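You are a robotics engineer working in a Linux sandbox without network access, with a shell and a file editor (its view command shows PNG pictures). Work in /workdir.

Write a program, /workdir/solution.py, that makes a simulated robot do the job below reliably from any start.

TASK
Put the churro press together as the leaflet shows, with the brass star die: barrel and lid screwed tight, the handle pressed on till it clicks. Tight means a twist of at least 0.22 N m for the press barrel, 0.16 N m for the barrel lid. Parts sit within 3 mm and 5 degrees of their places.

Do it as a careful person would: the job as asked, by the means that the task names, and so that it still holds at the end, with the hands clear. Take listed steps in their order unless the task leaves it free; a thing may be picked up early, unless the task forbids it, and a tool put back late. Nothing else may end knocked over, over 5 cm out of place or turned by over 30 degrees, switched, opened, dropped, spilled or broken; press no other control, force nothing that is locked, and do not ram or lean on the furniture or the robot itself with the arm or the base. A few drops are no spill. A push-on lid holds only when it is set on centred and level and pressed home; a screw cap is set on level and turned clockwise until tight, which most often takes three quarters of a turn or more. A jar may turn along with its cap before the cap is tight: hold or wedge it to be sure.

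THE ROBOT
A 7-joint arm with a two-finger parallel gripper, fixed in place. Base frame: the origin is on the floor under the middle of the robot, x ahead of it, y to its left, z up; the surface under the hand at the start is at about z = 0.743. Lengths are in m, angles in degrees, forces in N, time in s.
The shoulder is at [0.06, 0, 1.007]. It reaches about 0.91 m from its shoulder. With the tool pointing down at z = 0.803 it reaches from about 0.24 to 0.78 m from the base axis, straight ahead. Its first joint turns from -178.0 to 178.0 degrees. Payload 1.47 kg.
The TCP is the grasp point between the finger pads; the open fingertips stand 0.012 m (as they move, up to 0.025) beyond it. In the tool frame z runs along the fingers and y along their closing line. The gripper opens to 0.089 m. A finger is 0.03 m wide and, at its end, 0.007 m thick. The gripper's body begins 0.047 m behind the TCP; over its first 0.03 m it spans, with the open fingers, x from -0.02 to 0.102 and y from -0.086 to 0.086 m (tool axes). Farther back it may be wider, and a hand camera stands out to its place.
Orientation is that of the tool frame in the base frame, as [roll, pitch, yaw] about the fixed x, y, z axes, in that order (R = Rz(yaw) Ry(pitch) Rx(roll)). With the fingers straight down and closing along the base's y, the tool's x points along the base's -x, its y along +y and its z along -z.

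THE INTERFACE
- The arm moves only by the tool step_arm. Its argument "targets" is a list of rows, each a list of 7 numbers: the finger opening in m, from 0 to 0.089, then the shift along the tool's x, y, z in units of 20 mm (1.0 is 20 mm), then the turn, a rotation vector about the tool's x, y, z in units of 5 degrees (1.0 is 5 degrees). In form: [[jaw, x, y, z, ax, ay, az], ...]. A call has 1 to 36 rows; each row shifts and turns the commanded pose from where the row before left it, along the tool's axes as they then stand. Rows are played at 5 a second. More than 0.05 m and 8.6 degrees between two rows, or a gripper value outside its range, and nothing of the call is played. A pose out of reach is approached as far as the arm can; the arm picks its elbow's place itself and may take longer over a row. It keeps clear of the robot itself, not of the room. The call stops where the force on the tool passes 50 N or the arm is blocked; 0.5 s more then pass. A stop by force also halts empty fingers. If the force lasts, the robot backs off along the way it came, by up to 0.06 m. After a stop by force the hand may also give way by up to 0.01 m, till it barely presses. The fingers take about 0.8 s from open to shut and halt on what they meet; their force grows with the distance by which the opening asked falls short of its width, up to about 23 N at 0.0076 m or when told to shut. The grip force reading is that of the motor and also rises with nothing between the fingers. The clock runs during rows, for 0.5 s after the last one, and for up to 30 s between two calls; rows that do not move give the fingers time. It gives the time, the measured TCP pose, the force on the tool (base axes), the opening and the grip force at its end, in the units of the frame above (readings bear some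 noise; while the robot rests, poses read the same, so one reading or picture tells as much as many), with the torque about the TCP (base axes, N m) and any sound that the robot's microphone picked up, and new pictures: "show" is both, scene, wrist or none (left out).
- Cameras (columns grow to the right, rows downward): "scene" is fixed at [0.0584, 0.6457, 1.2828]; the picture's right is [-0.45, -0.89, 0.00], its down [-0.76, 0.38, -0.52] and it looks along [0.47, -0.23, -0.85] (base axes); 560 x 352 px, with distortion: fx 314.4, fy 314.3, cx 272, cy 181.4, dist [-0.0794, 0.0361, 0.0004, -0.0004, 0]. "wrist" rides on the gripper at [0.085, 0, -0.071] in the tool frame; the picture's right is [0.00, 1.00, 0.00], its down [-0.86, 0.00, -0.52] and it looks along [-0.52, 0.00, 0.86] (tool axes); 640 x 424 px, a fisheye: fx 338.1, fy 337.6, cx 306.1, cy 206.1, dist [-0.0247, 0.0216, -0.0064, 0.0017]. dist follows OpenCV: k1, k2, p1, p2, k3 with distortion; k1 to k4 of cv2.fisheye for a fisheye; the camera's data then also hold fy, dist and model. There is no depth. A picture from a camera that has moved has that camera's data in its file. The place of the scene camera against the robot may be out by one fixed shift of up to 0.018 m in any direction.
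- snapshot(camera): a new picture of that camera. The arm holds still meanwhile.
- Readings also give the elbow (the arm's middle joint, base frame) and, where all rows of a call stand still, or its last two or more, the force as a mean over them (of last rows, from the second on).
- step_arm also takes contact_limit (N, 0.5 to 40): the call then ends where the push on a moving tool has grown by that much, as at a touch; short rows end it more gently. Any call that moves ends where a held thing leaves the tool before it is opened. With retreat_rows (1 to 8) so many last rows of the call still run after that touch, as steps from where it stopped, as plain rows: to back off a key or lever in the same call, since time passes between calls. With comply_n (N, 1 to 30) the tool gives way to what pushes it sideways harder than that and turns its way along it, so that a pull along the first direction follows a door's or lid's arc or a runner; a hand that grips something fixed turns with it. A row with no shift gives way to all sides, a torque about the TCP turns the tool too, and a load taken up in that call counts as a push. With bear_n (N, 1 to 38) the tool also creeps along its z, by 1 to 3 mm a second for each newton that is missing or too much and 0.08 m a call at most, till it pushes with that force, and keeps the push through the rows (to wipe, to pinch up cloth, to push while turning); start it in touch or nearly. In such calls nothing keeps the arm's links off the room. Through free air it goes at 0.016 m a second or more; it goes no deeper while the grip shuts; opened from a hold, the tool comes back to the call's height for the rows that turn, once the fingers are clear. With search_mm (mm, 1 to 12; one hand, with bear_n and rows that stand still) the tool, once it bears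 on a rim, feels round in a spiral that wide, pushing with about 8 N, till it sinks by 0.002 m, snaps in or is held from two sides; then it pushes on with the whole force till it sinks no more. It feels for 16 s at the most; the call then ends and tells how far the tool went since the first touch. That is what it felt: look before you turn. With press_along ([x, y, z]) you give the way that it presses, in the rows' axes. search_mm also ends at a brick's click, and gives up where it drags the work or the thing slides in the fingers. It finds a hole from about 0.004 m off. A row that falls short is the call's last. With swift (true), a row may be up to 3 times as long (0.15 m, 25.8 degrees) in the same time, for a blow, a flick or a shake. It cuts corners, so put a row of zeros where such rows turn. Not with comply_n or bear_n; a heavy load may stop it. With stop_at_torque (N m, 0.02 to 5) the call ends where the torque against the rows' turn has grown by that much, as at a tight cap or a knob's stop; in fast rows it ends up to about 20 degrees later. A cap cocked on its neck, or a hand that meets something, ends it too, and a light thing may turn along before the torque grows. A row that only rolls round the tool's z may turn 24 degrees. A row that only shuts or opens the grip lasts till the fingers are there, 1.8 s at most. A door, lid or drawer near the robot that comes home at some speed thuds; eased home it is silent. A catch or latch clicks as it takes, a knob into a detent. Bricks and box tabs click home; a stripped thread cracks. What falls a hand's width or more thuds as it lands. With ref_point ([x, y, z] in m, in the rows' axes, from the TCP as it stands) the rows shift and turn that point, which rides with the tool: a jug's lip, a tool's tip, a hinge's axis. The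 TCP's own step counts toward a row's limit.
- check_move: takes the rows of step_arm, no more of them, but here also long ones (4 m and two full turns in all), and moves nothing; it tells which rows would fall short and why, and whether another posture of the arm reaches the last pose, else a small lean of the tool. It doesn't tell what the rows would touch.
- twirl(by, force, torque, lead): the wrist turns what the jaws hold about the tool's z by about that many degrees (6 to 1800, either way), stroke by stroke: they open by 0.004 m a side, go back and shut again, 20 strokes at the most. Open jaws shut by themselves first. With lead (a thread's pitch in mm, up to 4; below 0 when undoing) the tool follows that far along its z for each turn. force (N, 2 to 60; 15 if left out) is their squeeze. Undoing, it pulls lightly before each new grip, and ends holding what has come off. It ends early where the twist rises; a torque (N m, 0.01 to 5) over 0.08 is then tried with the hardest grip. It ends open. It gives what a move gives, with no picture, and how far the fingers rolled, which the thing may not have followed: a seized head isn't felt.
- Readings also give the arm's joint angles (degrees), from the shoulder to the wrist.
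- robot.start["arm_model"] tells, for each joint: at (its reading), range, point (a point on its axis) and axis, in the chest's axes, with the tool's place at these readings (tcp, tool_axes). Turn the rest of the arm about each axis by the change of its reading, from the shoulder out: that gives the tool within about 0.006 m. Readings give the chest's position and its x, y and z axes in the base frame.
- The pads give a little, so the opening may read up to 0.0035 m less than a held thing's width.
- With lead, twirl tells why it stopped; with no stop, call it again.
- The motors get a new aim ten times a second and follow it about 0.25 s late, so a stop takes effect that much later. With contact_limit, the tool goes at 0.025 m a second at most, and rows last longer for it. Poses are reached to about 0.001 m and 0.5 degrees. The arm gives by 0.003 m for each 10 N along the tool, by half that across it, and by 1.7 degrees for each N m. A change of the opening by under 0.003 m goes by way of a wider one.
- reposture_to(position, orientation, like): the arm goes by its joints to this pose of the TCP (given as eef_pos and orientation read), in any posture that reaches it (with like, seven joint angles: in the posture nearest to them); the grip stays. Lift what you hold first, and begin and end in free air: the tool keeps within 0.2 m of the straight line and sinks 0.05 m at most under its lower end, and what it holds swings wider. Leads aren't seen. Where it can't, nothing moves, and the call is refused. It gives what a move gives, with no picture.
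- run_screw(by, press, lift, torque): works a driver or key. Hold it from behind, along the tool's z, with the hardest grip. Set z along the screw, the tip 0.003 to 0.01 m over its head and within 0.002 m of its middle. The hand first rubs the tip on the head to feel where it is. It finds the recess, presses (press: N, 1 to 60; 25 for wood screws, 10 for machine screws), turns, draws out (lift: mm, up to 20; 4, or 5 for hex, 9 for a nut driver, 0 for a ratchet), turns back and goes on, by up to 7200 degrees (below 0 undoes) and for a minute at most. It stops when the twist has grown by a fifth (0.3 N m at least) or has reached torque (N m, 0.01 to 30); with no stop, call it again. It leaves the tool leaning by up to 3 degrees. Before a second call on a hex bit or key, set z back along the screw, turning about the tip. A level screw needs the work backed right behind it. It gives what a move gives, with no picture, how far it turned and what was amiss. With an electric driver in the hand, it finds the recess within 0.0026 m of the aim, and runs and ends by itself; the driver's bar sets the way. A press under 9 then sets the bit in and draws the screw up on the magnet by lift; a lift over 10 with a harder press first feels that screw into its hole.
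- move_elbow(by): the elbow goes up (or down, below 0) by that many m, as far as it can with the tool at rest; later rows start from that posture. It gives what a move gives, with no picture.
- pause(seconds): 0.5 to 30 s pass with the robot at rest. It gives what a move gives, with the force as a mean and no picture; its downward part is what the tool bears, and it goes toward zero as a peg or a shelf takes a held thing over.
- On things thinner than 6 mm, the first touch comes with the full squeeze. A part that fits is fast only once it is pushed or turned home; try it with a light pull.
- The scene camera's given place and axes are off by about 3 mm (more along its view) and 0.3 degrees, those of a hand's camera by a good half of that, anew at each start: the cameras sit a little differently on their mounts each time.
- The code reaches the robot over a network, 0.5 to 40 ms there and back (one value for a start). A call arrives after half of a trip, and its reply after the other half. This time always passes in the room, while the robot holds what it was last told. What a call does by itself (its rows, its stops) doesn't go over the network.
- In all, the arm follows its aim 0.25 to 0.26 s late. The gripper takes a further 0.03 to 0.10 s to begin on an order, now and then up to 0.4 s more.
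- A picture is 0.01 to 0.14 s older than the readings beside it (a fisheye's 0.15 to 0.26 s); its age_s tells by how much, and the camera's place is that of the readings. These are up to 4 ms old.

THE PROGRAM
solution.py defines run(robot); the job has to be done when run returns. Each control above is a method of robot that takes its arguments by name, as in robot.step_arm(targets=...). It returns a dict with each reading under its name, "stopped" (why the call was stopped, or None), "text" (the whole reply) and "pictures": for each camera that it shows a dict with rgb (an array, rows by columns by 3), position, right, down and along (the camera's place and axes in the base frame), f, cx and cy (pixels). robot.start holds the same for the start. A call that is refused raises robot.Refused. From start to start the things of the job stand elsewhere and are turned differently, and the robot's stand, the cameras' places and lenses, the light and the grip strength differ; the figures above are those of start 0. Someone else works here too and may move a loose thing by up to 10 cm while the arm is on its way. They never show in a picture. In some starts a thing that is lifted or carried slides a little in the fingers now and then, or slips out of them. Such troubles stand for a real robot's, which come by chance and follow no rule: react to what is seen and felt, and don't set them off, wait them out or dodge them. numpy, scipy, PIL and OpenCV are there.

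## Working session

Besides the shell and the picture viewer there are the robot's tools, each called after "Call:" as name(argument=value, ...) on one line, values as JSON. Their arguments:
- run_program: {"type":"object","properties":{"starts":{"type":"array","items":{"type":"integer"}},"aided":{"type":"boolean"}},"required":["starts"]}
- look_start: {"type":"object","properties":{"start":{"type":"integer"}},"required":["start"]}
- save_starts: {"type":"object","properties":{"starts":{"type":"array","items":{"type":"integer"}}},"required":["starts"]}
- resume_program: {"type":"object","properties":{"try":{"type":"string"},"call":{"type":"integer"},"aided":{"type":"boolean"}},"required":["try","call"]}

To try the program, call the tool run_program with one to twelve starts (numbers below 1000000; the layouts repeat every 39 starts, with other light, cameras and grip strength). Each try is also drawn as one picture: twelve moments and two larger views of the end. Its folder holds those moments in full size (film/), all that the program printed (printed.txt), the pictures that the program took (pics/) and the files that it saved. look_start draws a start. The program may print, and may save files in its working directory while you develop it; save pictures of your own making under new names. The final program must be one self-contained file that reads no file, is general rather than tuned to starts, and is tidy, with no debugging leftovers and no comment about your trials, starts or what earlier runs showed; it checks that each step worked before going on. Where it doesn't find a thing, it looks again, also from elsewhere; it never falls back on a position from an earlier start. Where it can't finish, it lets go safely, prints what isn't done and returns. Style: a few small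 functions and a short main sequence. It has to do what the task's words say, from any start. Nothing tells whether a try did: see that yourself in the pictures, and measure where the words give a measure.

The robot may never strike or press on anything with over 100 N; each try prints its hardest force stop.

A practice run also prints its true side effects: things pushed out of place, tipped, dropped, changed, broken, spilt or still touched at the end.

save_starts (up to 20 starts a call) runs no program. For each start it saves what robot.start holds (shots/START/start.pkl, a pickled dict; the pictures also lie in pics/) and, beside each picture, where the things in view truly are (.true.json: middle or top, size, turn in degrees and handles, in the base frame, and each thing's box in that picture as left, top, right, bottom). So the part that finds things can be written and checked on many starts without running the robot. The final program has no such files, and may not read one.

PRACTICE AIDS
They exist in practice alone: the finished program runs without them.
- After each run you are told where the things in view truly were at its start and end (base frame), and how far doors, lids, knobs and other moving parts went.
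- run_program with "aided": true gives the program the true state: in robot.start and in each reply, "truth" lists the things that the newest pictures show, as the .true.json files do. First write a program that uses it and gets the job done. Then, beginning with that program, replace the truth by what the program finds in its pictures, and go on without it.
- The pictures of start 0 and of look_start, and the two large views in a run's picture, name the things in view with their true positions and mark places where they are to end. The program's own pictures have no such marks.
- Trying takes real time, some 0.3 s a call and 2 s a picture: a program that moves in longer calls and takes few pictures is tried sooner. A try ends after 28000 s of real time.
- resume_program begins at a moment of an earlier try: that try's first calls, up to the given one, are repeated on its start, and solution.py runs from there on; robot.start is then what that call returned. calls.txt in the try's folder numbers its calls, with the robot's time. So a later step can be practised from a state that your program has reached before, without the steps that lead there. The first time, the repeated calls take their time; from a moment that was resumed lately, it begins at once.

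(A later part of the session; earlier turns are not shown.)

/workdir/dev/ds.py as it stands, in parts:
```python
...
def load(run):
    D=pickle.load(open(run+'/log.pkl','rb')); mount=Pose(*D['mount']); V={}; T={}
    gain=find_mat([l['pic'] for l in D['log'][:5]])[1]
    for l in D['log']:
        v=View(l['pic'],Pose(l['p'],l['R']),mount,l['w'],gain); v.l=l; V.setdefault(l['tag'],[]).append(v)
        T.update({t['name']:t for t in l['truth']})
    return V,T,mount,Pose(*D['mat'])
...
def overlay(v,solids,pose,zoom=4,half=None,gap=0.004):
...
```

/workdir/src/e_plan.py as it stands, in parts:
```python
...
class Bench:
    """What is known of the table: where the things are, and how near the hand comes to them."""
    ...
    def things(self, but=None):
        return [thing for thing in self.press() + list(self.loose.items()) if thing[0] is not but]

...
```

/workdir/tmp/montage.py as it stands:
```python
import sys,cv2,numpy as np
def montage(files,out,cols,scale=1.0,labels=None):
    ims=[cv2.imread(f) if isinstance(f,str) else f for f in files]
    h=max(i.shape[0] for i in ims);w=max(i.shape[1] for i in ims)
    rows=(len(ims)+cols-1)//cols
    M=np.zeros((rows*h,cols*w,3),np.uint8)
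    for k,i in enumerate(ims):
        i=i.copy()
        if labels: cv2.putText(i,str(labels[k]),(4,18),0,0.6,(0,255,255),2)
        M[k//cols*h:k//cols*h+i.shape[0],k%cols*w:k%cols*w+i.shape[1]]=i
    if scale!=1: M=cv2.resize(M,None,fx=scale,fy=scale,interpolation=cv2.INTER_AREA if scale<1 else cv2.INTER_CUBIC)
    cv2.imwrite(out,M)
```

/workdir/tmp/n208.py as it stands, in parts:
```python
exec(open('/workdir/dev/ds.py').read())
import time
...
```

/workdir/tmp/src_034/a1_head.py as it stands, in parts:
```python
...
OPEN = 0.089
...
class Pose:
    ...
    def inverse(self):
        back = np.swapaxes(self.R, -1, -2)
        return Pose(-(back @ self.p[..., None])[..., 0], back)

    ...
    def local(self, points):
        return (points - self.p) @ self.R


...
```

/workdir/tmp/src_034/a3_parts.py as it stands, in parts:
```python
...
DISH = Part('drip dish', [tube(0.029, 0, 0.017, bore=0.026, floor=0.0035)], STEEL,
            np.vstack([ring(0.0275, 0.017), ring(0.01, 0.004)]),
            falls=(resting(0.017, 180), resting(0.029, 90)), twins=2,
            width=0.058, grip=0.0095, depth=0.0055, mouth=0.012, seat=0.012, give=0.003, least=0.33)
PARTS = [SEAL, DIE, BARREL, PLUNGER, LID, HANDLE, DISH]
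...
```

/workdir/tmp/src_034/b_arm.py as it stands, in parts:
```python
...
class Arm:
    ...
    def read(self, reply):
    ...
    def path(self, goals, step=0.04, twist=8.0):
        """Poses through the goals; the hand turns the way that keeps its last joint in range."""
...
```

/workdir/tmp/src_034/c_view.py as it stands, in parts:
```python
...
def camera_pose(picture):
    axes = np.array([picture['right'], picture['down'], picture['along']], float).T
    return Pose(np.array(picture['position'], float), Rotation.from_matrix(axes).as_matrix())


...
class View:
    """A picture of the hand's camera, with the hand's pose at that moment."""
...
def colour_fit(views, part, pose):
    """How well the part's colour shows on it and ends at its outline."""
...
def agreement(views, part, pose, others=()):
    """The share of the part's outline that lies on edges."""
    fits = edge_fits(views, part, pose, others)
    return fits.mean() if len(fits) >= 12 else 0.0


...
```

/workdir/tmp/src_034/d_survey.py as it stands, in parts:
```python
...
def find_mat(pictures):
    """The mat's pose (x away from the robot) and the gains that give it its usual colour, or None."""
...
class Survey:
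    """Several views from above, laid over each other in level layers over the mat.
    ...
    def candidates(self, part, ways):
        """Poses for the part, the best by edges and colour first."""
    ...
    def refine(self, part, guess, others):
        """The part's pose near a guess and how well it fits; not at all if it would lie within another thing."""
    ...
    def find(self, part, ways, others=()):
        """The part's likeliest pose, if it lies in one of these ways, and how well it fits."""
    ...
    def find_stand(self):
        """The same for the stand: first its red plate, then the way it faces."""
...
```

Call:
run_program(starts=[260,261,262,263,264,265,266,267,268,269,270,271])

```text
start 260: the program ran to its end; ended at 1132 s after 787 calls; force stops 0; side effects: none; picture: runs/035_start260/film.png
truly, at the start (base frame, m): churro press stand middle [0.499, 0.439, 0.776], turned 56.0 degrees; barrel seal middle [0.433, 0.228, 0.753], turned -24.0 degrees; star die middle [0.299, 0.669, 0.756], turned -160.0 degrees; press plunger middle [0.207, 0.576, 0.808], turned 19.0 degrees; drip dish middle [0.54, 0.189, 0.751], turned -3.0 degrees; press barrel middle [0.401, 0.571, 0.798], turned 93.0 degrees; barrel lid middle [0.615, 0.34, 0.754], turned -70.0 degrees; wooden handle middle [0.255, 0.327, 0.753], turned 88.0 degrees; round die middle [0.268, 0.424, 0.763], turned -45.0 degrees; churro press leaflet middle [0.608, 0.646, 0.873], turned -47.0 degrees
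truly, at the end (base frame, m): churro press stand middle [0.499, 0.439, 0.776], turned 55.0 degrees; barrel seal middle [0.478, 0.454, 0.799], turned -23.0 degrees; drip dish middle [0.478, 0.454, 0.763], turned -5.0 degrees; press barrel middle [0.479, 0.453, 0.856], turned 77.0 degrees; barrel lid middle [0.479, 0.453, 0.915], turned -70.0 degrees; wooden handle middle [0.479, 0.453, 0.948], turned 55.0 degrees; churro press leaflet middle [0.608, 0.646, 0.873], turned -47.0 degrees; round die middle [0.268, 0.424, 0.763], turned -45.0 degrees
truly, parts that move: brown carton right top flap turns from 90 (shut) to 0 (open) degrees: -0 at the start, -0 to -0 on the way, -0 at the end; brown carton right wall turns from 90 (shut) to 0 (open) degrees: 2 at the start, 2 to 2 on the way, 2 at the end; brown carton right bottom flap turns from 90 (shut) to 0 (open) degrees: -0 at the start, -0 to -0 on the way, -0 at the end
Taking stock again: a move fell short: stopped in row 7: the held thing left the tool; the commanded pose is now the measured one
Taking stock again: a move fell short: stopped in row 23: the held thing left the tool; the commanded pose is now the measured one
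Taking stock again: the plunger has to be stood up first
The churro press is put together.

start 261: the program ran to its end; ended at 1383 s after 983 calls; force stops 0; side effects: none; picture: runs/035_start261/film.png
truly, at the start (base frame, m): churro press stand middle [0.312, 0.504, 0.776], turned -44.0 degrees; barrel seal middle [0.339, 0.339, 0.753], turned -45.0 degrees; star die middle [0.193, 0.619, 0.759], turned 67.0 degrees; press plunger middle [0.114, 0.667, 0.809], turned -11.0 degrees; drip dish middle [0.22, 0.345, 0.751], turned -9.0 degrees; press barrel middle [0.311, 0.694, 0.798], turned 145.0 degrees; barrel lid middle [0.443, 0.39, 0.754], turned -64.0 degrees; wooden handle middle [0.39, 0.287, 0.753], turned 67.0 degrees
truly, at the end (base frame, m): churro press stand middle [0.312, 0.504, 0.776], turned -45.0 degrees; barrel seal middle [0.33, 0.522, 0.799], turned -39.0 degrees; press barrel middle [0.33, 0.522, 0.856], turned 133.0 degrees; barrel lid middle [0.33, 0.522, 0.915], turned -63.0 degrees; wooden handle middle [0.33, 0.522, 0.948], turned -45.0 degrees; round die middle [0.162, 0.53, 0.763], turned -45.0 degrees; churro press leaflet middle [0.508, 0.715, 0.873], turned -44.0 degrees
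truly, parts that move: brown carton right wall turns from 90 (shut) to 0 (open) degrees: 2 at the start, 2 to 2 on the way, 2 at the end; brown carton right top flap turns from 90 (shut) to 0 (open) degrees: -0 at the start, -0 to -0 on the way, -0 at the end
Taking stock again: a move fell short: stopped in row 13: the held thing left the tool; the commanded pose is now the measured one
Taking stock again: a move fell short: stopped in row 20: the held thing left the tool; the commanded pose is now the measured one
Taking stock again: the handle has to be stood up first
The churro press is put together.

start 262: the program ran to its end; ended at 969 s after 698 calls; force stops 0; side effects: none; picture: runs/035_start262/film.png
truly, at the start (base frame, m): churro press stand middle [0.348, 0.392, 0.776], turned -56.0 degrees; barrel seal middle [0.374, 0.233, 0.753], turned -45.0 degrees; star die middle [0.231, 0.625, 0.759], turned 79.0 degrees; press plunger middle [0.272, 0.501, 0.809], turned -73.0 degrees; drip dish middle [0.452, 0.197, 0.751], turned -131.0 degrees; press barrel middle [0.229, 0.293, 0.798], turned -111.0 degrees; barrel lid middle [0.583, 0.318, 0.754], turned 10.0 degrees; wooden handle middle [0.503, 0.467, 0.753], turned -66.0 degrees; round die middle [0.197, 0.424, 0.763], turned -45.0 degrees; scourer pack middle [0.024, 0.554, 0.757], turned 48.0 degrees; descaler tub middle [0.103, 0.638, 0.76], turned -39.0 degrees; tablet pack middle [-0.043, 0.614, 0.758], turned 43.0 degrees; test strip pack middle [0.042, 0.699, 0.752], turned 46.0 degrees; rinse aid bottle middle [0.116, 0.767, 0.773], turned -41.0 degrees
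truly, at the end (base frame, m): churro press stand middle [0.348, 0.392, 0.776], turned -57.0 degrees; barrel seal middle [0.369, 0.406, 0.799], turned -37.0 degrees; press barrel middle [0.369, 0.405, 0.856], turned -127.0 degrees; barrel lid middle [0.369, 0.405, 0.915], turned 5.0 degrees; wooden handle middle [0.369, 0.405, 0.948], turned -56.0 degrees; round die middle [0.197, 0.424, 0.763], turned -45.0 degrees; churro press leaflet middle [0.583, 0.597, 0.873], turned -45.0 degrees
truly, parts that move: brown carton right top flap turns from 90 (shut) to 0 (open) degrees: -0 at the start, -0 to -0 on the way, -0 at the end; brown carton right wall turns from 90 (shut) to 0 (open) degrees: 2 at the start, 2 to 2 on the way, 2 at the end
The churro press is put together.

start 263: the program ran to its end; ended at 1077 s after 743 calls; force stops 0; side effects: none; picture: runs/035_start263/film.png
truly, at the start (base frame, m): churro press stand middle [0.326, 0.574, 0.776], turned -40.0 degrees; barrel seal middle [0.274, 0.394, 0.745], turned -40.0 degrees; star die middle [0.151, 0.613, 0.759], turned -107.0 degrees; press plunger middle [0.05, 0.534, 0.809], turned 142.0 degrees; drip dish middle [0.33, 0.216, 0.751], turned 26.0 degrees; press barrel middle [0.194, 0.7, 0.798], turned 10.0 degrees; barrel lid middle [0.453, 0.494, 0.754], turned -74.0 degrees; wooden handle middle [0.497, 0.413, 0.753], turned -123.0 degrees; round die middle [0.162, 0.53, 0.763], turned -45.0 degrees; scourer pack middle [-0.011, 0.66, 0.757], turned 48.0 degrees; tablet pack middle [-0.078, 0.721, 0.758], turned 43.0 degrees; descaler tub middle [0.068, 0.744, 0.76], turned -39.0 degrees
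truly, at the end (base frame, m): churro press stand middle [0.326, 0.574, 0.776], turned -41.0 degrees; barrel seal middle [0.343, 0.593, 0.799], turned -38.0 degrees; press barrel middle [0.342, 0.593, 0.856], turned -8.0 degrees; barrel lid middle [0.342, 0.593, 0.915], turned -59.0 degrees; wooden handle middle [0.343, 0.593, 0.948], turned -41.0 degrees; round die middle [0.162, 0.53, 0.763], turned -45.0 degrees; churro press leaflet middle [0.511, 0.762, 0.873], turned -50.0 degrees
truly, parts that move: brown carton right wall turns from 90 (shut) to 0 (open) degrees: 2 at the start, 2 to 2 on the way, 2 at the end; brown carton right top flap turns from 90 (shut) to 0 (open) degrees: -0 at the start, -0 to -0 on the way, -0 at the end; brown carton right bottom flap turns from 90 (shut) to 0 (open) degrees: -0 at the start, -0 to -0 on the way, -0 at the end
Taking stock again: the star die is not where it was
Taking stock again: a move fell short: stopped in row 8: the held thing left the tool; the commanded pose is now the measured one
The churro press is put together.

start 264: the program ran to its end; ended at 958 s after 678 calls; force stops 0; side effects: none; picture: runs/035_start264/film.png
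truly, at the start (base frame, m): churro press stand middle [0.599, 0.185, 0.776], turned -90.0 degrees; barrel seal middle [0.462, -0.023, 0.745], turned -98.0 degrees; star die middle [0.331, 0.396, 0.756], turned 123.0 degrees; press plunger middle [0.543, 0.374, 0.809], turned -57.0 degrees; drip dish middle [0.342, 0.034, 0.751], turned -90.0 degrees; press barrel middle [0.639, 0.353, 0.798], turned -170.0 degrees; barrel lid middle [0.595, -0.048, 0.754], turned -140.0 degrees; wooden handle middle [0.437, 0.165, 0.753], turned -93.0 degrees; short divider middle [0.619, -0.311, 0.77], turned 0.0 degrees; round die middle [0.439, 0.31, 0.763], turned -90.0 degrees; short divider middle [0.619, -0.347, 0.77], turned 0.0 degrees; short divider middle [0.619, -0.383, 0.77], turned 0.0 degrees
truly, at the end (base frame, m): churro press stand middle [0.598, 0.185, 0.776], turned -91.0 degrees; barrel seal middle [0.624, 0.184, 0.799], turned -100.0 degrees; drip dish middle [0.625, 0.184, 0.763], turned 32.0 degrees; press barrel middle [0.623, 0.184, 0.856], turned 175.0 degrees; barrel lid middle [0.623, 0.184, 0.915], turned -141.0 degrees; wooden handle middle [0.623, 0.184, 0.948], turned -92.0 degrees; churro press leaflet middle [0.847, 0.259, 0.873], turned -84.0 degrees; round die middle [0.439, 0.31, 0.763], turned -90.0 degrees
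truly, parts that move: brown carton right bottom flap turns from 90 (shut) to 0 (open) degrees: -0 at the start, -0 to -0 on the way, -0 at the end; brown carton right wall turns from 90 (shut) to 0 (open) degrees: 2 at the start, 2 to 2 on the way, 2 at the end; brown carton back bottom flap turns from 90 (shut) to 0 (open) degrees: 0 at the start, 0 to 0 on the way, 0 at the end; brown carton right top flap turns from 90 (shut) to 0 (open) degrees: -0 at the start, -0 to -0 on the way, -0 at the end
The churro press is put together.

start 265: the program ran to its end; ended at 968 s after 679 calls; force stops 0; side effects: none; picture: runs/035_start265/film.png
truly, at the start (base frame, m): churro press stand middle [0.359, 0.486, 0.776], turned -78.0 degrees; barrel seal middle [0.382, 0.271, 0.749], turned -48.0 degrees; star die middle [0.032, 0.478, 0.759], turned 126.0 degrees; press plunger middle [0.234, 0.575, 0.809], turned -100.0 degrees; drip dish middle [0.113, 0.359, 0.75], turned -124.0 degrees; press barrel middle [0.251, 0.363, 0.798], turned -152.0 degrees; barrel lid middle [0.508, 0.31, 0.754], turned -49.0 degrees; wooden handle middle [0.381, 0.145, 0.753], turned -10.0 degrees; round die middle [0.162, 0.459, 0.763], turned -45.0 degrees; scourer pack middle [-0.011, 0.59, 0.757], turned 48.0 degrees; descaler tub middle [0.068, 0.673, 0.76], turned -39.0 degrees
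truly, at the end (base frame, m): churro press stand middle [0.36, 0.486, 0.776], turned -79.0 degrees; barrel seal middle [0.385, 0.491, 0.799], turned -56.0 degrees; drip dish middle [0.385, 0.491, 0.763], turned -15.0 degrees; press barrel middle [0.384, 0.491, 0.856], turned -166.0 degrees; barrel lid middle [0.384, 0.491, 0.915], turned -58.0 degrees; wooden handle middle [0.384, 0.492, 0.948], turned -79.0 degrees; churro press leaflet middle [0.558, 0.654, 0.873], turned -39.0 degrees; round die middle [0.162, 0.459, 0.763], turned -45.0 degrees
truly, parts that move: brown carton right wall turns from 90 (shut) to 0 (open) degrees: 2 at the start, 2 to 2 on the way, 2 at the end; brown carton back bottom flap turns from 90 (shut) to 0 (open) degrees: 0 at the start, 0 to 0 on the way, 0 at the end; brown carton right bottom flap turns from 90 (shut) to 0 (open) degrees: -0 at the start, -0 to -0 on the way, -0 at the end; brown carton right top flap turns from 90 (shut) to 0 (open) degrees: -0 at the start, -0 to -0 on the way, -0 at the end
Taking stock again: the lid is not where it was
The churro press is put together.

start 266: the program ran to its end; ended at 1051 s after 727 calls; force stops 0; side effects: none; picture: runs/035_start266/film.png
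truly, at the start (base frame, m): churro press stand middle [0.466, 0.481, 0.776], turned -60.0 degrees; barrel seal middle [0.424, 0.33, 0.753], turned -45.0 degrees; star die middle [0.129, 0.605, 0.761], turned -61.0 degrees; press plunger middle [0.314, 0.565, 0.809], turned 88.0 degrees; drip dish middle [0.377, 0.228, 0.75], turned 97.0 degrees; press barrel middle [0.335, 0.671, 0.798], turned -18.0 degrees; barrel lid middle [0.589, 0.378, 0.754], turned 16.0 degrees; wooden handle middle [0.282, 0.421, 0.753], turned 98.0 degrees; round die middle [0.233, 0.53, 0.763], turned -45.0 degrees; scourer pack middle [0.059, 0.66, 0.757], turned 48.0 degrees
truly, at the end (base frame, m): churro press stand middle [0.465, 0.481, 0.776], turned -61.0 degrees; barrel seal middle [0.487, 0.493, 0.799], turned -50.0 degrees; press barrel middle [0.487, 0.493, 0.856], turned -36.0 degrees; barrel lid middle [0.487, 0.493, 0.915], turned 25.0 degrees; wooden handle middle [0.487, 0.493, 0.948], turned 119.0 degrees; round die middle [0.233, 0.53, 0.763], turned -45.0 degrees; churro press leaflet middle [0.586, 0.755, 0.873], turned -44.0 degrees
truly, parts that move: brown carton right bottom flap turns from 90 (shut) to 0 (open) degrees: -0 at the start, -0 to -0 on the way, -0 at the end; brown carton right wall turns from 90 (shut) to 0 (open) degrees: 2 at the start, 2 to 2 on the way, 2 at the end; brown carton right top flap turns from 90 (shut) to 0 (open) degrees: -0 at the start, -0 to -0 on the way, -0 at the end
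Taking stock again: a move fell short: stopped in row 26: the held thing left the tool; the commanded pose is now the measured one
The churro press is put together.

start 267: the program ran to its end; ended at 944 s after 680 calls; force stops 0; side effects: none; picture: runs/035_start267/film.png
truly, at the start (base frame, m): churro press stand middle [0.364, 0.57, 0.776], turned -46.0 degrees; barrel seal middle [0.344, 0.405, 0.75], turned -43.0 degrees; star die middle [0.253, 0.664, 0.759], turned 150.0 degrees; press plunger middle [0.107, 0.571, 0.809], turned -22.0 degrees; drip dish middle [0.536, 0.403, 0.751], turned 119.0 degrees; press barrel middle [0.287, 0.739, 0.798], turned -56.0 degrees; barrel lid middle [0.416, 0.445, 0.754], turned -143.0 degrees; wooden handle middle [0.171, 0.468, 0.753], turned 114.0 degrees
truly, at the end (base frame, m): churro press stand middle [0.363, 0.57, 0.776], turned -45.0 degrees; barrel seal middle [0.381, 0.588, 0.799], turned -46.0 degrees; drip dish middle [0.381, 0.588, 0.763], turned 48.0 degrees; press barrel middle [0.381, 0.588, 0.856], turned -67.0 degrees; barrel lid middle [0.381, 0.588, 0.915], turned -142.0 degrees; wooden handle middle [0.38, 0.588, 0.948], turned 135.0 degrees; churro press leaflet middle [0.557, 0.748, 0.873], turned -43.0 degrees; round die middle [0.197, 0.565, 0.763], turned -45.0 degrees
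truly, parts that move: brown carton right top flap turns from 90 (shut) to 0 (open) degrees: -0 at the start, -0 to -0 on the way, -0 at the end; brown carton right bottom flap turns from 90 (shut) to 0 (open) degrees: -0 at the start, -0 to -0 on the way, -0 at the end; brown carton back bottom flap turns from 90 (shut) to 0 (open) degrees: 0 at the start, 0 to 0 on the way, 0 at the end
The churro press is put together.

start 268: the program ran to its end; ended at 1034 s after 754 calls; force stops 0; side effects: none; picture: runs/035_start268/film.png
truly, at the start (base frame, m): churro press stand middle [0.442, 0.551, 0.776], turned 147.0 degrees; barrel seal middle [0.48, 0.267, 0.753], turned -45.0 degrees; star die middle [0.376, 0.245, 0.758], turned -100.0 degrees; press plunger middle [0.291, 0.321, 0.808], turned 109.0 degrees; drip dish middle [0.526, 0.376, 0.751], turned 30.0 degrees; press barrel middle [0.381, 0.406, 0.798], turned 170.0 degrees; barrel lid middle [0.688, 0.354, 0.754], turned -39.0 degrees; wooden handle middle [0.59, 0.259, 0.753], turned 124.0 degrees; round die middle [0.303, 0.459, 0.763], turned -45.0 degrees; scourer pack middle [0.13, 0.59, 0.757], turned 48.0 degrees; descaler tub middle [0.209, 0.673, 0.76], turned -39.0 degrees; tablet pack middle [0.063, 0.65, 0.758], turned 43.0 degrees; test strip pack middle [0.148, 0.735, 0.752], turned 46.0 degrees
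truly, at the end (base frame, m): churro press stand middle [0.427, 0.523, 0.776], turned 156.0 degrees; barrel seal middle [0.417, 0.5, 0.799], turned -45.0 degrees; press barrel middle [0.417, 0.5, 0.856], turned 160.0 degrees; barrel lid middle [0.417, 0.5, 0.915], turned -36.0 degrees; wooden handle middle [0.418, 0.5, 0.948], turned 156.0 degrees; round die middle [0.303, 0.459, 0.763], turned -45.0 degrees; churro press leaflet middle [0.635, 0.667, 0.873], turned -42.0 degrees; descaler tub middle [0.209, 0.673, 0.76], turned -39.0 degrees; scourer pack middle [0.13, 0.59, 0.757], turned 48.0 degrees
truly, parts that move: brown carton right wall turns from 90 (shut) to 0 (open) degrees: 2 at the start, 2 to 2 on the way, 2 at the end; brown carton right top flap turns from 90 (shut) to 0 (open) degrees: -0 at the start, -0 to -0 on the way, -0 at the end
The churro press is put together.

start 269: the program ran to its end; ended at 961 s after 685 calls; force stops 0; side effects: none; picture: runs/035_start269/film.png
truly, at the start (base frame, m): churro press stand middle [0.4, 0.538, 0.776], turned -43.0 degrees; barrel seal middle [0.451, 0.31, 0.75], turned -33.0 degrees; star die middle [0.365, 0.393, 0.759], turned 152.0 degrees; press plunger middle [0.215, 0.673, 0.809], turned -2.0 degrees; drip dish middle [0.286, 0.445, 0.751], turned 19.0 degrees; press barrel middle [0.307, 0.298, 0.797], turned -100.0 degrees; barrel lid middle [0.347, 0.724, 0.754], turned -85.0 degrees; wooden handle middle [0.507, 0.411, 0.753], turned 112.0 degrees; scourer pack middle [0.059, 0.66, 0.757], turned 48.0 degrees; tablet pack middle [-0.008, 0.721, 0.758], turned 43.0 degrees; round die middle [0.233, 0.53, 0.763], turned -45.0 degrees; descaler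 tub middle [0.139, 0.744, 0.76], turned -39.0 degrees
truly, at the end (base frame, m): churro press stand middle [0.4, 0.538, 0.776], turned -43.0 degrees; barrel seal middle [0.418, 0.556, 0.799], turned -32.0 degrees; press barrel middle [0.418, 0.556, 0.856], turned -109.0 degrees; barrel lid middle [0.418, 0.556, 0.915], turned -85.0 degrees; wooden handle middle [0.417, 0.557, 0.948], turned 137.0 degrees; round die middle [0.233, 0.53, 0.763], turned -45.0 degrees; churro press leaflet middle [0.614, 0.726, 0.873], turned -48.0 degrees
truly, parts that move: brown carton right wall turns from 90 (shut) to 0 (open) degrees: 2 at the start, 2 to 2 on the way, 2 at the end; brown carton right top flap turns from 90 (shut) to 0 (open) degrees: -0 at the start, -0 to -0 on the way, -0 at the end
The churro press is put together.

start 270: the program ran to its end; ended at 3471 s after 2116 calls; force stops 0; side effects: none; picture: runs/035_start270/film.png
truly, at the start (base frame, m): churro press stand middle [0.355, 0.48, 0.776], turned 171.0 degrees; barrel seal middle [0.376, 0.285, 0.75], turned -36.0 degrees; star die middle [0.187, 0.596, 0.759], turned 4.0 degrees; press plunger middle [0.064, 0.4, 0.808], turned -74.0 degrees; drip dish middle [0.314, 0.14, 0.75], turned -88.0 degrees; press barrel middle [0.272, 0.645, 0.798], turned -134.0 degrees; barrel lid middle [0.233, 0.282, 0.754], turned 171.0 degrees; wooden handle middle [0.547, 0.346, 0.753], turned -156.0 degrees; round die middle [0.162, 0.459, 0.763], turned -45.0 degrees
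truly, at the end (base frame, m): churro press stand middle [0.355, 0.479, 0.776], turned 170.0 degrees; barrel seal middle [0.351, 0.455, 0.799], turned -37.0 degrees; drip dish middle [0.314, 0.14, 0.75], turned -88.0 degrees; press barrel middle [0.351, 0.455, 0.856], turned -150.0 degrees; barrel lid middle [0.351, 0.455, 0.915], turned 171.0 degrees; wooden handle middle [0.35, 0.454, 0.948], turned 170.0 degrees; round die middle [0.162, 0.459, 0.763], turned -45.0 degrees; scourer pack middle [-0.011, 0.59, 0.757], turned 48.0 degrees; descaler tub middle [0.068, 0.673, 0.76], turned -39.0 degrees; tablet pack middle [-0.078, 0.65, 0.758], turned 43.0 degrees; test strip pack middle [0.006, 0.735, 0.752], turned 46.0 degrees
truly, parts that move: brown carton right bottom flap turns from 90 (shut) to 0 (open) degrees: -0 at the start, -0 to -0 on the way, -0 at the end; brown carton right top flap turns from 90 (shut) to 0 (open) degrees: -0 at the start, -0 to -0 on the way, -0 at the end; brown carton back bottom flap turns from 90 (shut) to 0 (open) degrees: 0 at the start, 0 to 0 on the way, 0 at the end; brown carton right wall turns from 90 (shut) to 0 (open) degrees: 2 at the start, 2 to 2 on the way, 2 at the end
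Taking stock again: the drip dish is not where it was
Taking stock again: the drip dish did not come up with the hand
Taking stock again: the drip dish did not come up with the hand
Taking stock again: the drip dish could not be picked up where it lay
Taking stock again: the drip dish did not come up with the hand
Taking stock again: the drip dish did not come up with the hand
Taking stock again: the drip dish could not be picked up where it lay
Taking stock again: the drip dish is not where it was
Taking stock again: the drip dish is not where it was
Taking stock again: the drip dish is not where it was
Taking stock again: the drip dish is not where it was
Taking stock again: the drip dish is not where it was
Taking stock again: the drip dish is not where it was
Taking stock again: the drip dish is not where it was
Taking stock again: the drip dish is not where it was
Taking stock again: the drip dish is not where it was
Taking stock again: the drip dish is not where it was
Taking stock again: the drip dish is not where it was
Taking stock again: the drip dish is not where it was
Taking stock again: the drip dish is not where it was
Taking stock again: the drip dish did not come up with the hand
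Taking stock again: the drip dish is not where it was
Taking stock again: the drip dish is not where it was
Taking stock again: the drip dish is not where it was
Not done, still to be fitted: drip dish.

start 271: the program ran to its end; ended at 1065 s after 728 calls; force stops 0; side effects: none; picture: runs/035_start271/film.png
truly, at the start (base frame, m): churro press stand middle [0.409, 0.459, 0.776], turned -45.0 degrees; barrel seal middle [0.362, 0.27, 0.749], turned -45.0 degrees; star die middle [0.131, 0.458, 0.759], turned 33.0 degrees; press plunger middle [0.308, 0.685, 0.809], turned -148.0 degrees; drip dish middle [0.254, 0.366, 0.751], turned -137.0 degrees; press barrel middle [0.517, 0.323, 0.798], turned 177.0 degrees; barrel lid middle [0.303, 0.556, 0.754], turned -61.0 degrees; wooden handle middle [0.454, 0.141, 0.753], turned -96.0 degrees; tablet pack middle [-0.008, 0.65, 0.758], turned 43.0 degrees; scourer pack middle [0.059, 0.59, 0.757], turned 48.0 degrees; descaler tub middle [0.139, 0.673, 0.76], turned -39.0 degrees; brown carton right bottom flap middle [-0.11, 0.767, 0.744], turned to -0.0 degrees (shut 90.0, open 0.0); test strip pack middle [0.077, 0.735, 0.752], turned 46.0 degrees; brown carton back bottom flap middle [-0.138, 0.789, 0.751], turned to 0.0 degrees (shut 90.0, open 0.0); round die middle [0.233, 0.459, 0.763], turned -45.0 degrees; brown carton right wall middle [-0.05, 0.826, 0.744], turned to 2.0 degrees (shut 90.0, open 0.0)
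truly, at the end (base frame, m): churro press stand middle [0.409, 0.459, 0.776], turned -46.0 degrees; barrel seal middle [0.427, 0.476, 0.799], turned -37.0 degrees; press barrel middle [0.427, 0.477, 0.856], turned 164.0 degrees; barrel lid middle [0.427, 0.477, 0.915], turned -58.0 degrees; wooden handle middle [0.427, 0.476, 0.948], turned -46.0 degrees; churro press leaflet middle [0.619, 0.64, 0.873], turned -36.0 degrees; round die middle [0.233, 0.459, 0.763], turned -45.0 degrees
truly, parts that move: brown carton right bottom flap turns from 90 (shut) to 0 (open) degrees: -0 at the start, -0 to -0 on the way, -0 at the end; brown carton back bottom flap turns from 90 (shut) to 0 (open) degrees: 0 at the start, 0 to 0 on the way, 0 at the end; brown carton right wall turns from 90 (shut) to 0 (open) degrees: 2 at the start, 2 to 2 on the way, 2 at the end; brown carton right top flap turns from 90 (shut) to 0 (open) degrees: -0 at the start, -0 to -0 on the way, -0 at the end
Taking stock again: the seal is not where it was
Taking stock again: a move fell short: stopped in row 21: the held thing left the tool; the commanded pose is now the measured one
The churro press is put together.
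```

```bash
cd /workdir && ls runs/035_start270 && ls runs/035_start270/pics | wc -l && cat tmp/strip.py && cat dev/ds.py && head -5 runs/035_start270/calls.txt
```

```text
calls.txt
film
film.png
pics
printed.txt
solution.py
674
import sys,glob,os,cv2,numpy as np,json
run=sys.argv[1]; lo,hi=int(sys.argv[2]),int(sys.argv[3]); cols=int(sys.argv[4]) if len(sys.argv)>4 else 7; w=1400//cols
fs=sorted(glob.glob(f'/workdir/runs/{run}/pics/*_wrist.png'),key=lambda f:int(os.path.basename(f).split('_')[0]))[1:]
sn=[l.split() for l in open(f'/workdir/runs/{run}/calls.txt') if 'snapshot' in l]
ims=[]
for f,s in zip(fs,sn):
    if lo<=int(s[0])<=hi:
        im=cv2.resize(cv2.imread(f),(w,w*424//640),interpolation=cv2.INTER_AREA); cv2.putText(im,f'{s[0]} {float(s[1]):.0f}s',(2,12),0,0.42,(0,255,255),1); ims.append(im)
while len(ims)%cols: ims.append(ims[0]*0)
cv2.imwrite('/workdir/tmp/a.png',np.vstack([np.hstack(ims[i:i+cols]) for i in range(0,len(ims),cols)])); print(len(fs),len(sn),len(ims))
import sys,glob,pickle,os,numpy as np,cv2
sys.path.insert(0,'/workdir/tmp')
from montage import montage
exec(''.join(open(f).read() for f in sorted(glob.glob('/workdir/src/*.py'))))
np.set_printoptions(precision=4,suppress=True,linewidth=200)
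RUNS=sorted(glob.glob('/workdir/runs/01[45]_*'))
def load(run):
    D=pickle.load(open(run+'/log.pkl','rb')); mount=Pose(*D['mount']); V={}; T={}
    gain=find_mat([l['pic'] for l in D['log'][:5]])[1]
    for l in D['log']:
        v=View(l['pic'],Pose(l['p'],l['R']),mount,l['w'],gain); v.l=l; V.setdefault(l['tag'],[]).append(v)
        T.update({t['name']:t for t in l['truth']})
    return V,T,mount,Pose(*D['mat'])
def true_stand(T):
    s=T['churro press stand']; p=np.array([*s['centre'][:2],TABLE])+0.025*level(s['yaw']+90.0)
    return Pose(p,turn(s['yaw']*UP))
def overlay(v,solids,pose,zoom=4,half=None,gap=0.004):
    P,_=outline(solids,pose.local(v.camera.p),gap); u=v.pixels(pose.carry(P))
    c=(u.min(0)+u.max(0))/2; h=half or int((u.max(0)-u.min(0)).max()/2+10)
    z=zoom if half else 440/(2*h)
    M=np.array([[z,0,(h-c[0])*z],[0,z,(h-c[1])*z]]); n=int(round(2*h*z))
    im=cv2.warpAffine(v.picture['rgb'][:,:,::-1].copy(),M,(n,n),flags=cv2.INTER_CUBIC)
    fr=sample(v.free,u[None])[0]>0.9
    for q,f in zip(u@M[:,:2].T+M[:,2],fr): cv2.circle(im,(int(q[0]*16),int(q[1]*16)),20,(255,255,0) if f else (255,0,255),-1,cv2.LINE_AA,4)
    return im
def use_given(V,m):
    for vs in V.values():
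        for v in vs: v.hand=camera_pose(v.picture)@m.inverse()
def edge_report(items,span=0.004,minn=60):
    """items: (view, solids, pose). Hough over the two offsets of each edge."""
    acc={}; d=np.arange(-span,span+1e-9,0.0002); D1,D2=np.meshgrid(d,d,indexing='ij')
    for v,solids,pose in items:
        eye=pose.local(v.camera.p)
        for si,s in enumerate(solids):
            P,Tn=s.edges(eye,0.003)
            rays=P[:,None]+unit(eye-P)[:,None]*np.geomspace(0.0004,0.13,40)[:,None]
            ok=distance(solids,rays).min(1)>-0.0001; P,Tn=P[ok],Tn[ok]
            if not len(P): continue
            W=pose.carry(P); u=v.pixels(W); n=unit(v.pixels(W+1e-5*Tn@pose.R.T)-u)[:,::-1]*[1,-1]
            G=np.stack([((v.pixels(W+e)-u)*n).sum(-1) for e in 1e-5*np.eye(3)],-1)/1e-5@pose.R
            st=np.arange(-16,16.01,0.25); S=v.edge_strength(u[:,None]+st[:,None]*n[:,None],n[:,None])
            pk=np.zeros_like(S); c=(S[:,1:-1]>S[:,:-2])&(S[:,1:-1]>=S[:,2:]); pk[:,1:-1]=c*S[:,1:-1]**2/(S[:,1:-1]**2+25)
            pk=ndimage.gaussian_filter1d(pk,2.0,axis=1)*5.0
            fr=sample(v.free,u[None])[0]>.9
            for p,t,g,row in zip(P[fr],Tn[fr],G[fr],pk[fr]):
                q=p-s.centre
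                if s.bore is not None:
                    e1=unit(q*[1,1,0])
                    if abs(t[2])>.9: key=(si,'side',round(np.hypot(*q[:2]),4),0); e2=0*UP
                    else: key=(si,'ring',round(np.hypot(*q[:2]),4),round(p[2],4)); e2=UP
                else:
                    k=int(np.argmax(abs(t)))
                    if k==2: continue
                    j=1-k; e1=np.eye(3)[j]*np.sign(q[j]); e2=UP; key=(si,'xy'[j],round(abs(p[j]) if abs(s.centre[j])<1e-6 else p[j],4),round(p[2],4))
                a=acc.setdefault(key,[0,0]); a[0]=a[0]+np.interp(D1*(g@e1)+D2*(g@e2),st,row); a[1]+=1
    for key,(A,n) in sorted(acc.items()):
        if n<minn: continue
        A=A/n; Z=A-2e3*D2**2; i,j=np.unravel_index(Z.argmax(),A.shape); c=len(d)//2; i0=A[:,c].argmax()
        print('  ',*key,'n',n,'now %.2f'%A[c,c],'| out %+.1f up %+.1f -> %.2f'%(d[i]*1e3,d[j]*1e3,A[i,j]),'| out only %+.1f -> %.2f'%(d[i0]*1e3,A[i0,c]))
def load_cal(run):
    V,T,m,mat=load(run); f='/workdir/tmp/cal_'+os.path.basename(run)+'.pkl'
    if not os.path.exists(f):
        s,q=fit_pose(V['cal']+V['survey'],STAND.solids,true_stand(T),(.002,.002,.0002,0,0,1),(),(.002,.002,.002,.15,.15,.15),tries=16)
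        pickle.dump((m.p,m.R,s.p,s.R),open(f,'wb'))
    m.p,m.R,sp,sR=pickle.load(open(f,'rb'))
    return V,T,m,mat,Pose(sp,sR)

TN={'seal':'barrel seal','star die':'star die','barrel':'press barrel','plunger':'press plunger','lid':'barrel lid','handle':'wooden handle','drip dish':'drip dish','stand':'churro press stand'}
NOTES=[]
def note(*a): NOTES.append(a)
def views_of(run):
    L=pickle.load(open(run+'/log.pkl','rb')); F=sorted(glob.glob(run+'/pics/*_wrist.png'))[1:]; V={}
    for l,f in zip(L,F):
        v=View(dict(l['pic'],rgb=cv2.imread(f)[:,:,::-1].copy()),Pose(l['p'],l['R']),Pose(*l['mount']),l['w'],l['gain']); v.l=l; v.f=f
        v.T={t['name']:t for t in l['truth'] or []}; V[l['call']]=v
    return V
def views_of(run,lo=0,hi=1e9):
    run=run if '/' in run else '/workdir/runs/'+run
    L=pickle.load(open(run+'/log.pkl','rb')); F=sorted(glob.glob(run+'/pics/*_wrist.png'),key=lambda f:int(os.path.basename(f).split('_')[0]))[1:]; V={}; mount=None; T={}
    for l,f in zip(L,F):
        T=dict(T,**{t['name']:t for t in l['truth'] or []})
        if lo<=l['call']<=hi:
            v=View(dict(l['pic'],rgb=cv2.imread(f)[:,:,::-1].copy()),Pose(l['p'],l['R']),Pose(*l['mount']),l['w'],l['gain']); v.l=l; v.f=f
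            v.T=T; V[l['call']]=v
    return V
def crop(v,c,half=0.065,n=260):
    c=np.array(c); u=v.pixels(c[None])[0]; h=half/np.linalg.norm(v.camera.p-c)*338; z=n/2/h
    M=np.array([[z,0,(h-u[0])*z],[0,z,(h-u[1])*z]])
    return cv2.warpAffine(v.picture['rgb'][:,:,::-1].copy(),M,(n,n),flags=cv2.INTER_CUBIC)

class FakeArm(Arm):
    def __init__(s,pose,joints,width,mount): s.pose,s.joints,s.width,s.mount,s.jaw=pose,joints,width,mount,0.0
def bench_of(run,lo,hi,fitted):
    sv=list(views_of(run,lo,hi).values())[-5:]
    b=Bench(); b.mat=find_mat([v.picture for v in sv])[0]; S=Survey(sv,b.mat); b.stand=S.find_stand()[0]; b.fitted=PARTS[:fitted]
    for p in b.todo():
        pose,q=S.find(p,p.rests,b.things())
        if q>0.2: b.loose[p]=pose
    b.clutter=S.clutter(b.things()); return b,sv
1 0.8 s step_arm
2 5.2 s step_arm
3 5.9 s step_arm
4 5.9 s snapshot
5 7.7 s step_arm
```

View /workdir/runs/035_start270/film.png

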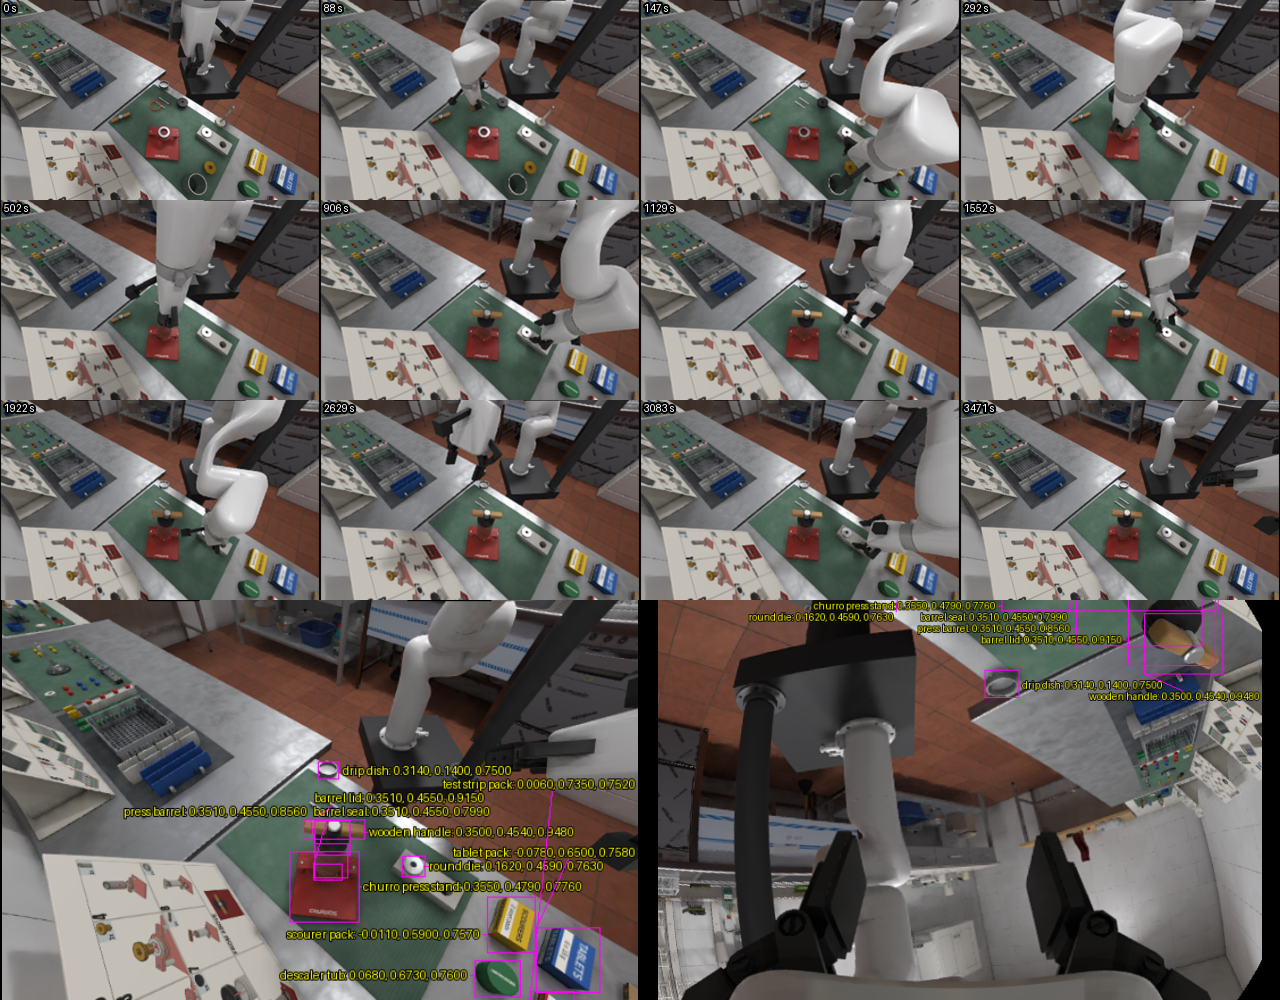

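```bash
cd /workdir && ls runs/035_start270/pics | head -20; cat runs/035_start270/pics/$(ls runs/035_start270/pics | grep wrist.*json | sed -n 2p); python tmp/strip.py 035_start270 0 30 3; ls runs | grep -E "start(36|75|114|153|192|231)$"
```

```text
000_scene.json
000_scene.png
000_wrist.json
000_wrist.png
005_wrist.json
005_wrist.png
008_wrist.json
008_wrist.png
012_wrist.json
012_wrist.png
015_wrist.json
015_wrist.png
019_wrist.json
019_wrist.png
027_wrist.json
027_wrist.png
033_wrist.json
033_wrist.png
040_wrist.json
040_wrist.png
{"position": [0.1531, 0.4819, 1.1828], "right": [0.6981, -0.716, -0.002], "down": [-0.693, -0.6763, 0.2497], "along": [-0.1801, -0.173, -0.9683], "f": 338.1, "cx": 306.1, "cy": 206.1, "fy": 337.6, "dist": [-0.0247, 0.0216, -0.0064, 0.0017], "model": "fisheye", "age_s": 0.199}335 335 9
015_start75
020_start75
021_start75
026_start36
```

View /workdir/tmp/a.png

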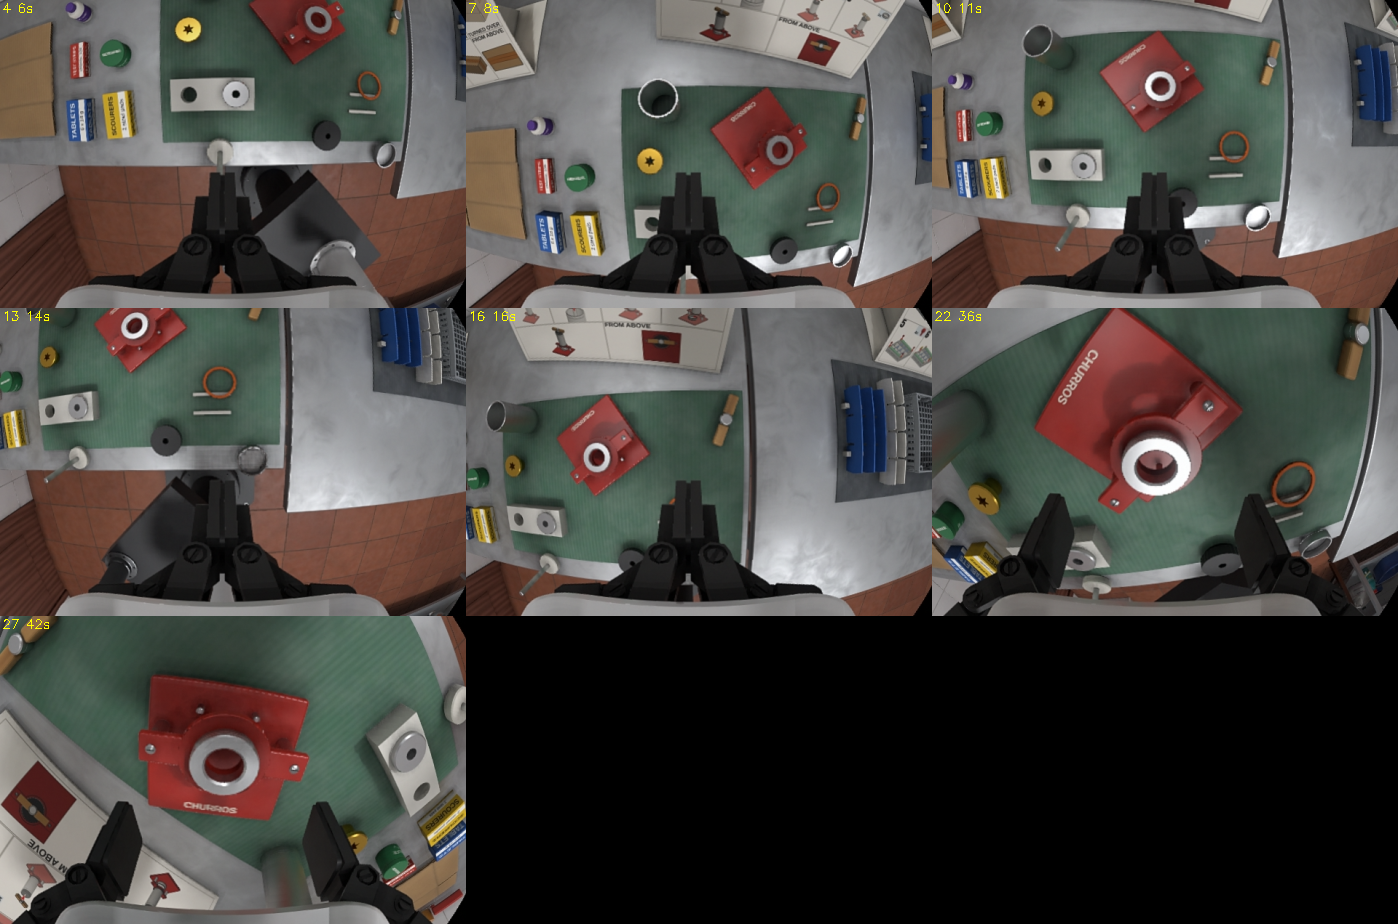

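```bash
cd /workdir && cat >> dev/ds.py <<'EOF'
import json
def fviews(run,lo=0,hi=1e9,width=None):
    """views of a run made with the final build"""
    run='/workdir/runs/'+run
    fs=sorted(glob.glob(run+'/pics/*_wrist.png'),key=lambda f:int(os.path.basename(f).split('_')[0]))
    sn=[int(l.split()[0]) for l in open(run+'/calls.txt') if 'snapshot' in l]
    def pic(f): return dict(json.load(open(f[:-4]+'.json')),rgb=cv2.imread(f)[:,:,::-1].copy())
    p0=pic(fs[0]); c0=camera_pose(p0)
    R0=np.diag([-1.0,1,-1]); mount=Pose(np.array([0.085,0,-0.071]),R0.T@c0.R)
    gain=find_mat([pic(f) for f in fs[1:6]])[1]; V={}
    for f,c in zip(fs[1:],sn):
        if lo<=c<=hi:
            p=pic(f); hand=camera_pose(p)@mount.inverse()
            w=width if width is not None else (0.0 if p['position'][2]>1.17 else OPEN)
            V[c]=View(p,hand,mount,w,gain)
    return V
EOF
cat > tmp/d270.py <<'EOF'
exec(open('/workdir/dev/ds.py').read())
V=fviews('035_start270',0,17,0.0); sv=list(V.values()); print(sv[0].mount)
b=Bench(); b.mat=find_mat([v.picture for v in sv])[0]; S=Survey(sv,b.mat); b.stand=S.find_stand()[0]
print(b.mat.p,b.mat.local(np.array([0.314,0.14,0.743])))
for p in PARTS:
    pose,q=S.find(p,p.rests,b.things()); print(p.name,q,pose and pose.p)
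    if q>p.least: b.loose[p]=pose
b.loose.pop(DISH,None)
for g in S.candidates(DISH,DISH.rests)[:10]:
    pose,q=S.refine(DISH,g,b.things()); print(g.p,pose.p,round(q,2),agreement(sv,DISH,pose),colour_fit(sv,DISH,pose))
g=Pose(np.array([0.314,0.14,0.742]),np.eye(3)); pose,q=S.refine(DISH,g,b.things()); print('true',pose.p,q,agreement(sv,DISH,pose),colour_fit(sv,DISH,pose),[round(agreement([v],DISH,pose),2) for v in sv])
cv2.imwrite('/workdir/tmp/a.png',np.hstack([overlay(v,DISH.solids,pose,zoom=4,half=35) for v in sv]))
EOF
python tmp/d270.py; grep -n snapshot runs/035_start270/calls.txt | awk '$2>780 && $2<1300' | awk '{printf "%s %s; ",$1,$2}'
```

```text
Pose(p=array([ 0.085,  0.   , -0.071]), R=array([[ 0.0005, -0.8566, -0.516 ],
       [ 1.    ,  0.0003,  0.0006],
       [-0.0004, -0.516 ,  0.8566]]))
[0.3037 0.4287 0.743 ] [-0.1969 -0.2114  0.    ]
seal 0.7531812657969628 [0.3742 0.2863 0.74  ]
star die 0.5032866304008914 [0.1889 0.595  0.7397]
barrel 0.45049867563672125 [0.2716 0.6486 0.7408]
plunger 0.5294960191072444 [0.0681 0.4066 0.7378]
lid 0.576709754381155 [0.2319 0.2862 0.7364]
handle 0.4084748229893349 [0.5479 0.3492 0.7431]
drip dish 0.3463844314828167 [0.1589 0.4626 0.7437]
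[0.1581 0.4641 0.743 ] [0.1589 0.4626 0.7437] 0.35 0.3625700539045761 0.9479166666666666
[0.3094 0.1487 0.743 ] [0.3097 0.1481 0.7403] 0.34 0.39914663279072937 0.84375
[0.0676 0.4047 0.743 ] [0.0674 0.4049 0.7424] 0.22 0.25432786787465467 0.8541666666666666
[0.1114 0.5079 0.743 ] [0.1127 0.5073 0.7434] 0.17 0.18066892003663892 0.95
[0.0916 0.5277 0.743 ] [0.0915 0.5282 0.7431] 0.15 0.20251397715234465 0.7241379310344828
[0.5244 0.5758 0.743 ] [0.5229 0.5756 0.7424] 0.15 0.14654429271685787 1.0
[0.2302 0.2845 0.743 ] [0.2318 0.2839 0.7428] 0.0 0.4015937003842201 0.1794871794871795
[-0.0328  0.5815  0.743 ] [-0.0301  0.5819  0.7428] 0.05 0.256870224275819 0.18333333333333332
[0.564 0.358 0.743] [0.5653 0.3591 0.7423] 0.06 0.2188265815117287 0.25
[-0.0045  0.6098  0.743 ] [-0.0045  0.6086  0.7434] 0.06 0.2599739170896922 0.225
true [0.3133 0.142  0.7404] 0.3334704414051733 0.39848415584288965 0.84375 [np.float64(0.35), np.float64(0.41), np.float64(0.48), np.float64(0.36), 0.0]
565:565 784.5; 571:571 806.7; 588:588 833.4; 591:591 836.0; 594:594 838.5; 597:597 841.0; 600:600 843.5; 606:606 866.4; 611:611 873.2; 617:617 883.8; 622:622 892.4; 628:628 914.7; 652:652 945.0; 655:655 947.5; 658:658 950.1; 661:661 952.6; 664:664 955.2; 670:670 977.8; 675:675 984.6; 681:681 995.1; 686:686 1003.7; 692:692 1027.0; 718:718 1051.8; 723:723 1058.6; 728:728 1064.6; 733:733 1072.2; 739:739 1091.0; 756:756 1107.5; 761:761 1115.9; 766:766 1121.3; 771:771 1129.6; 777:777 1150.4; 797:797 1170.5; 802:802 1177.3; 808:808 1187.8; 813:813 1196.3; 819:819 1216.3; 843:843 1251.5; 846:846 1254.0; 849:849 1256.6; 852:852 1259.1; 855:855 1261.7; 861:861 1282.5; 866:866 1288.5; 871:871 1297.7; 
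```

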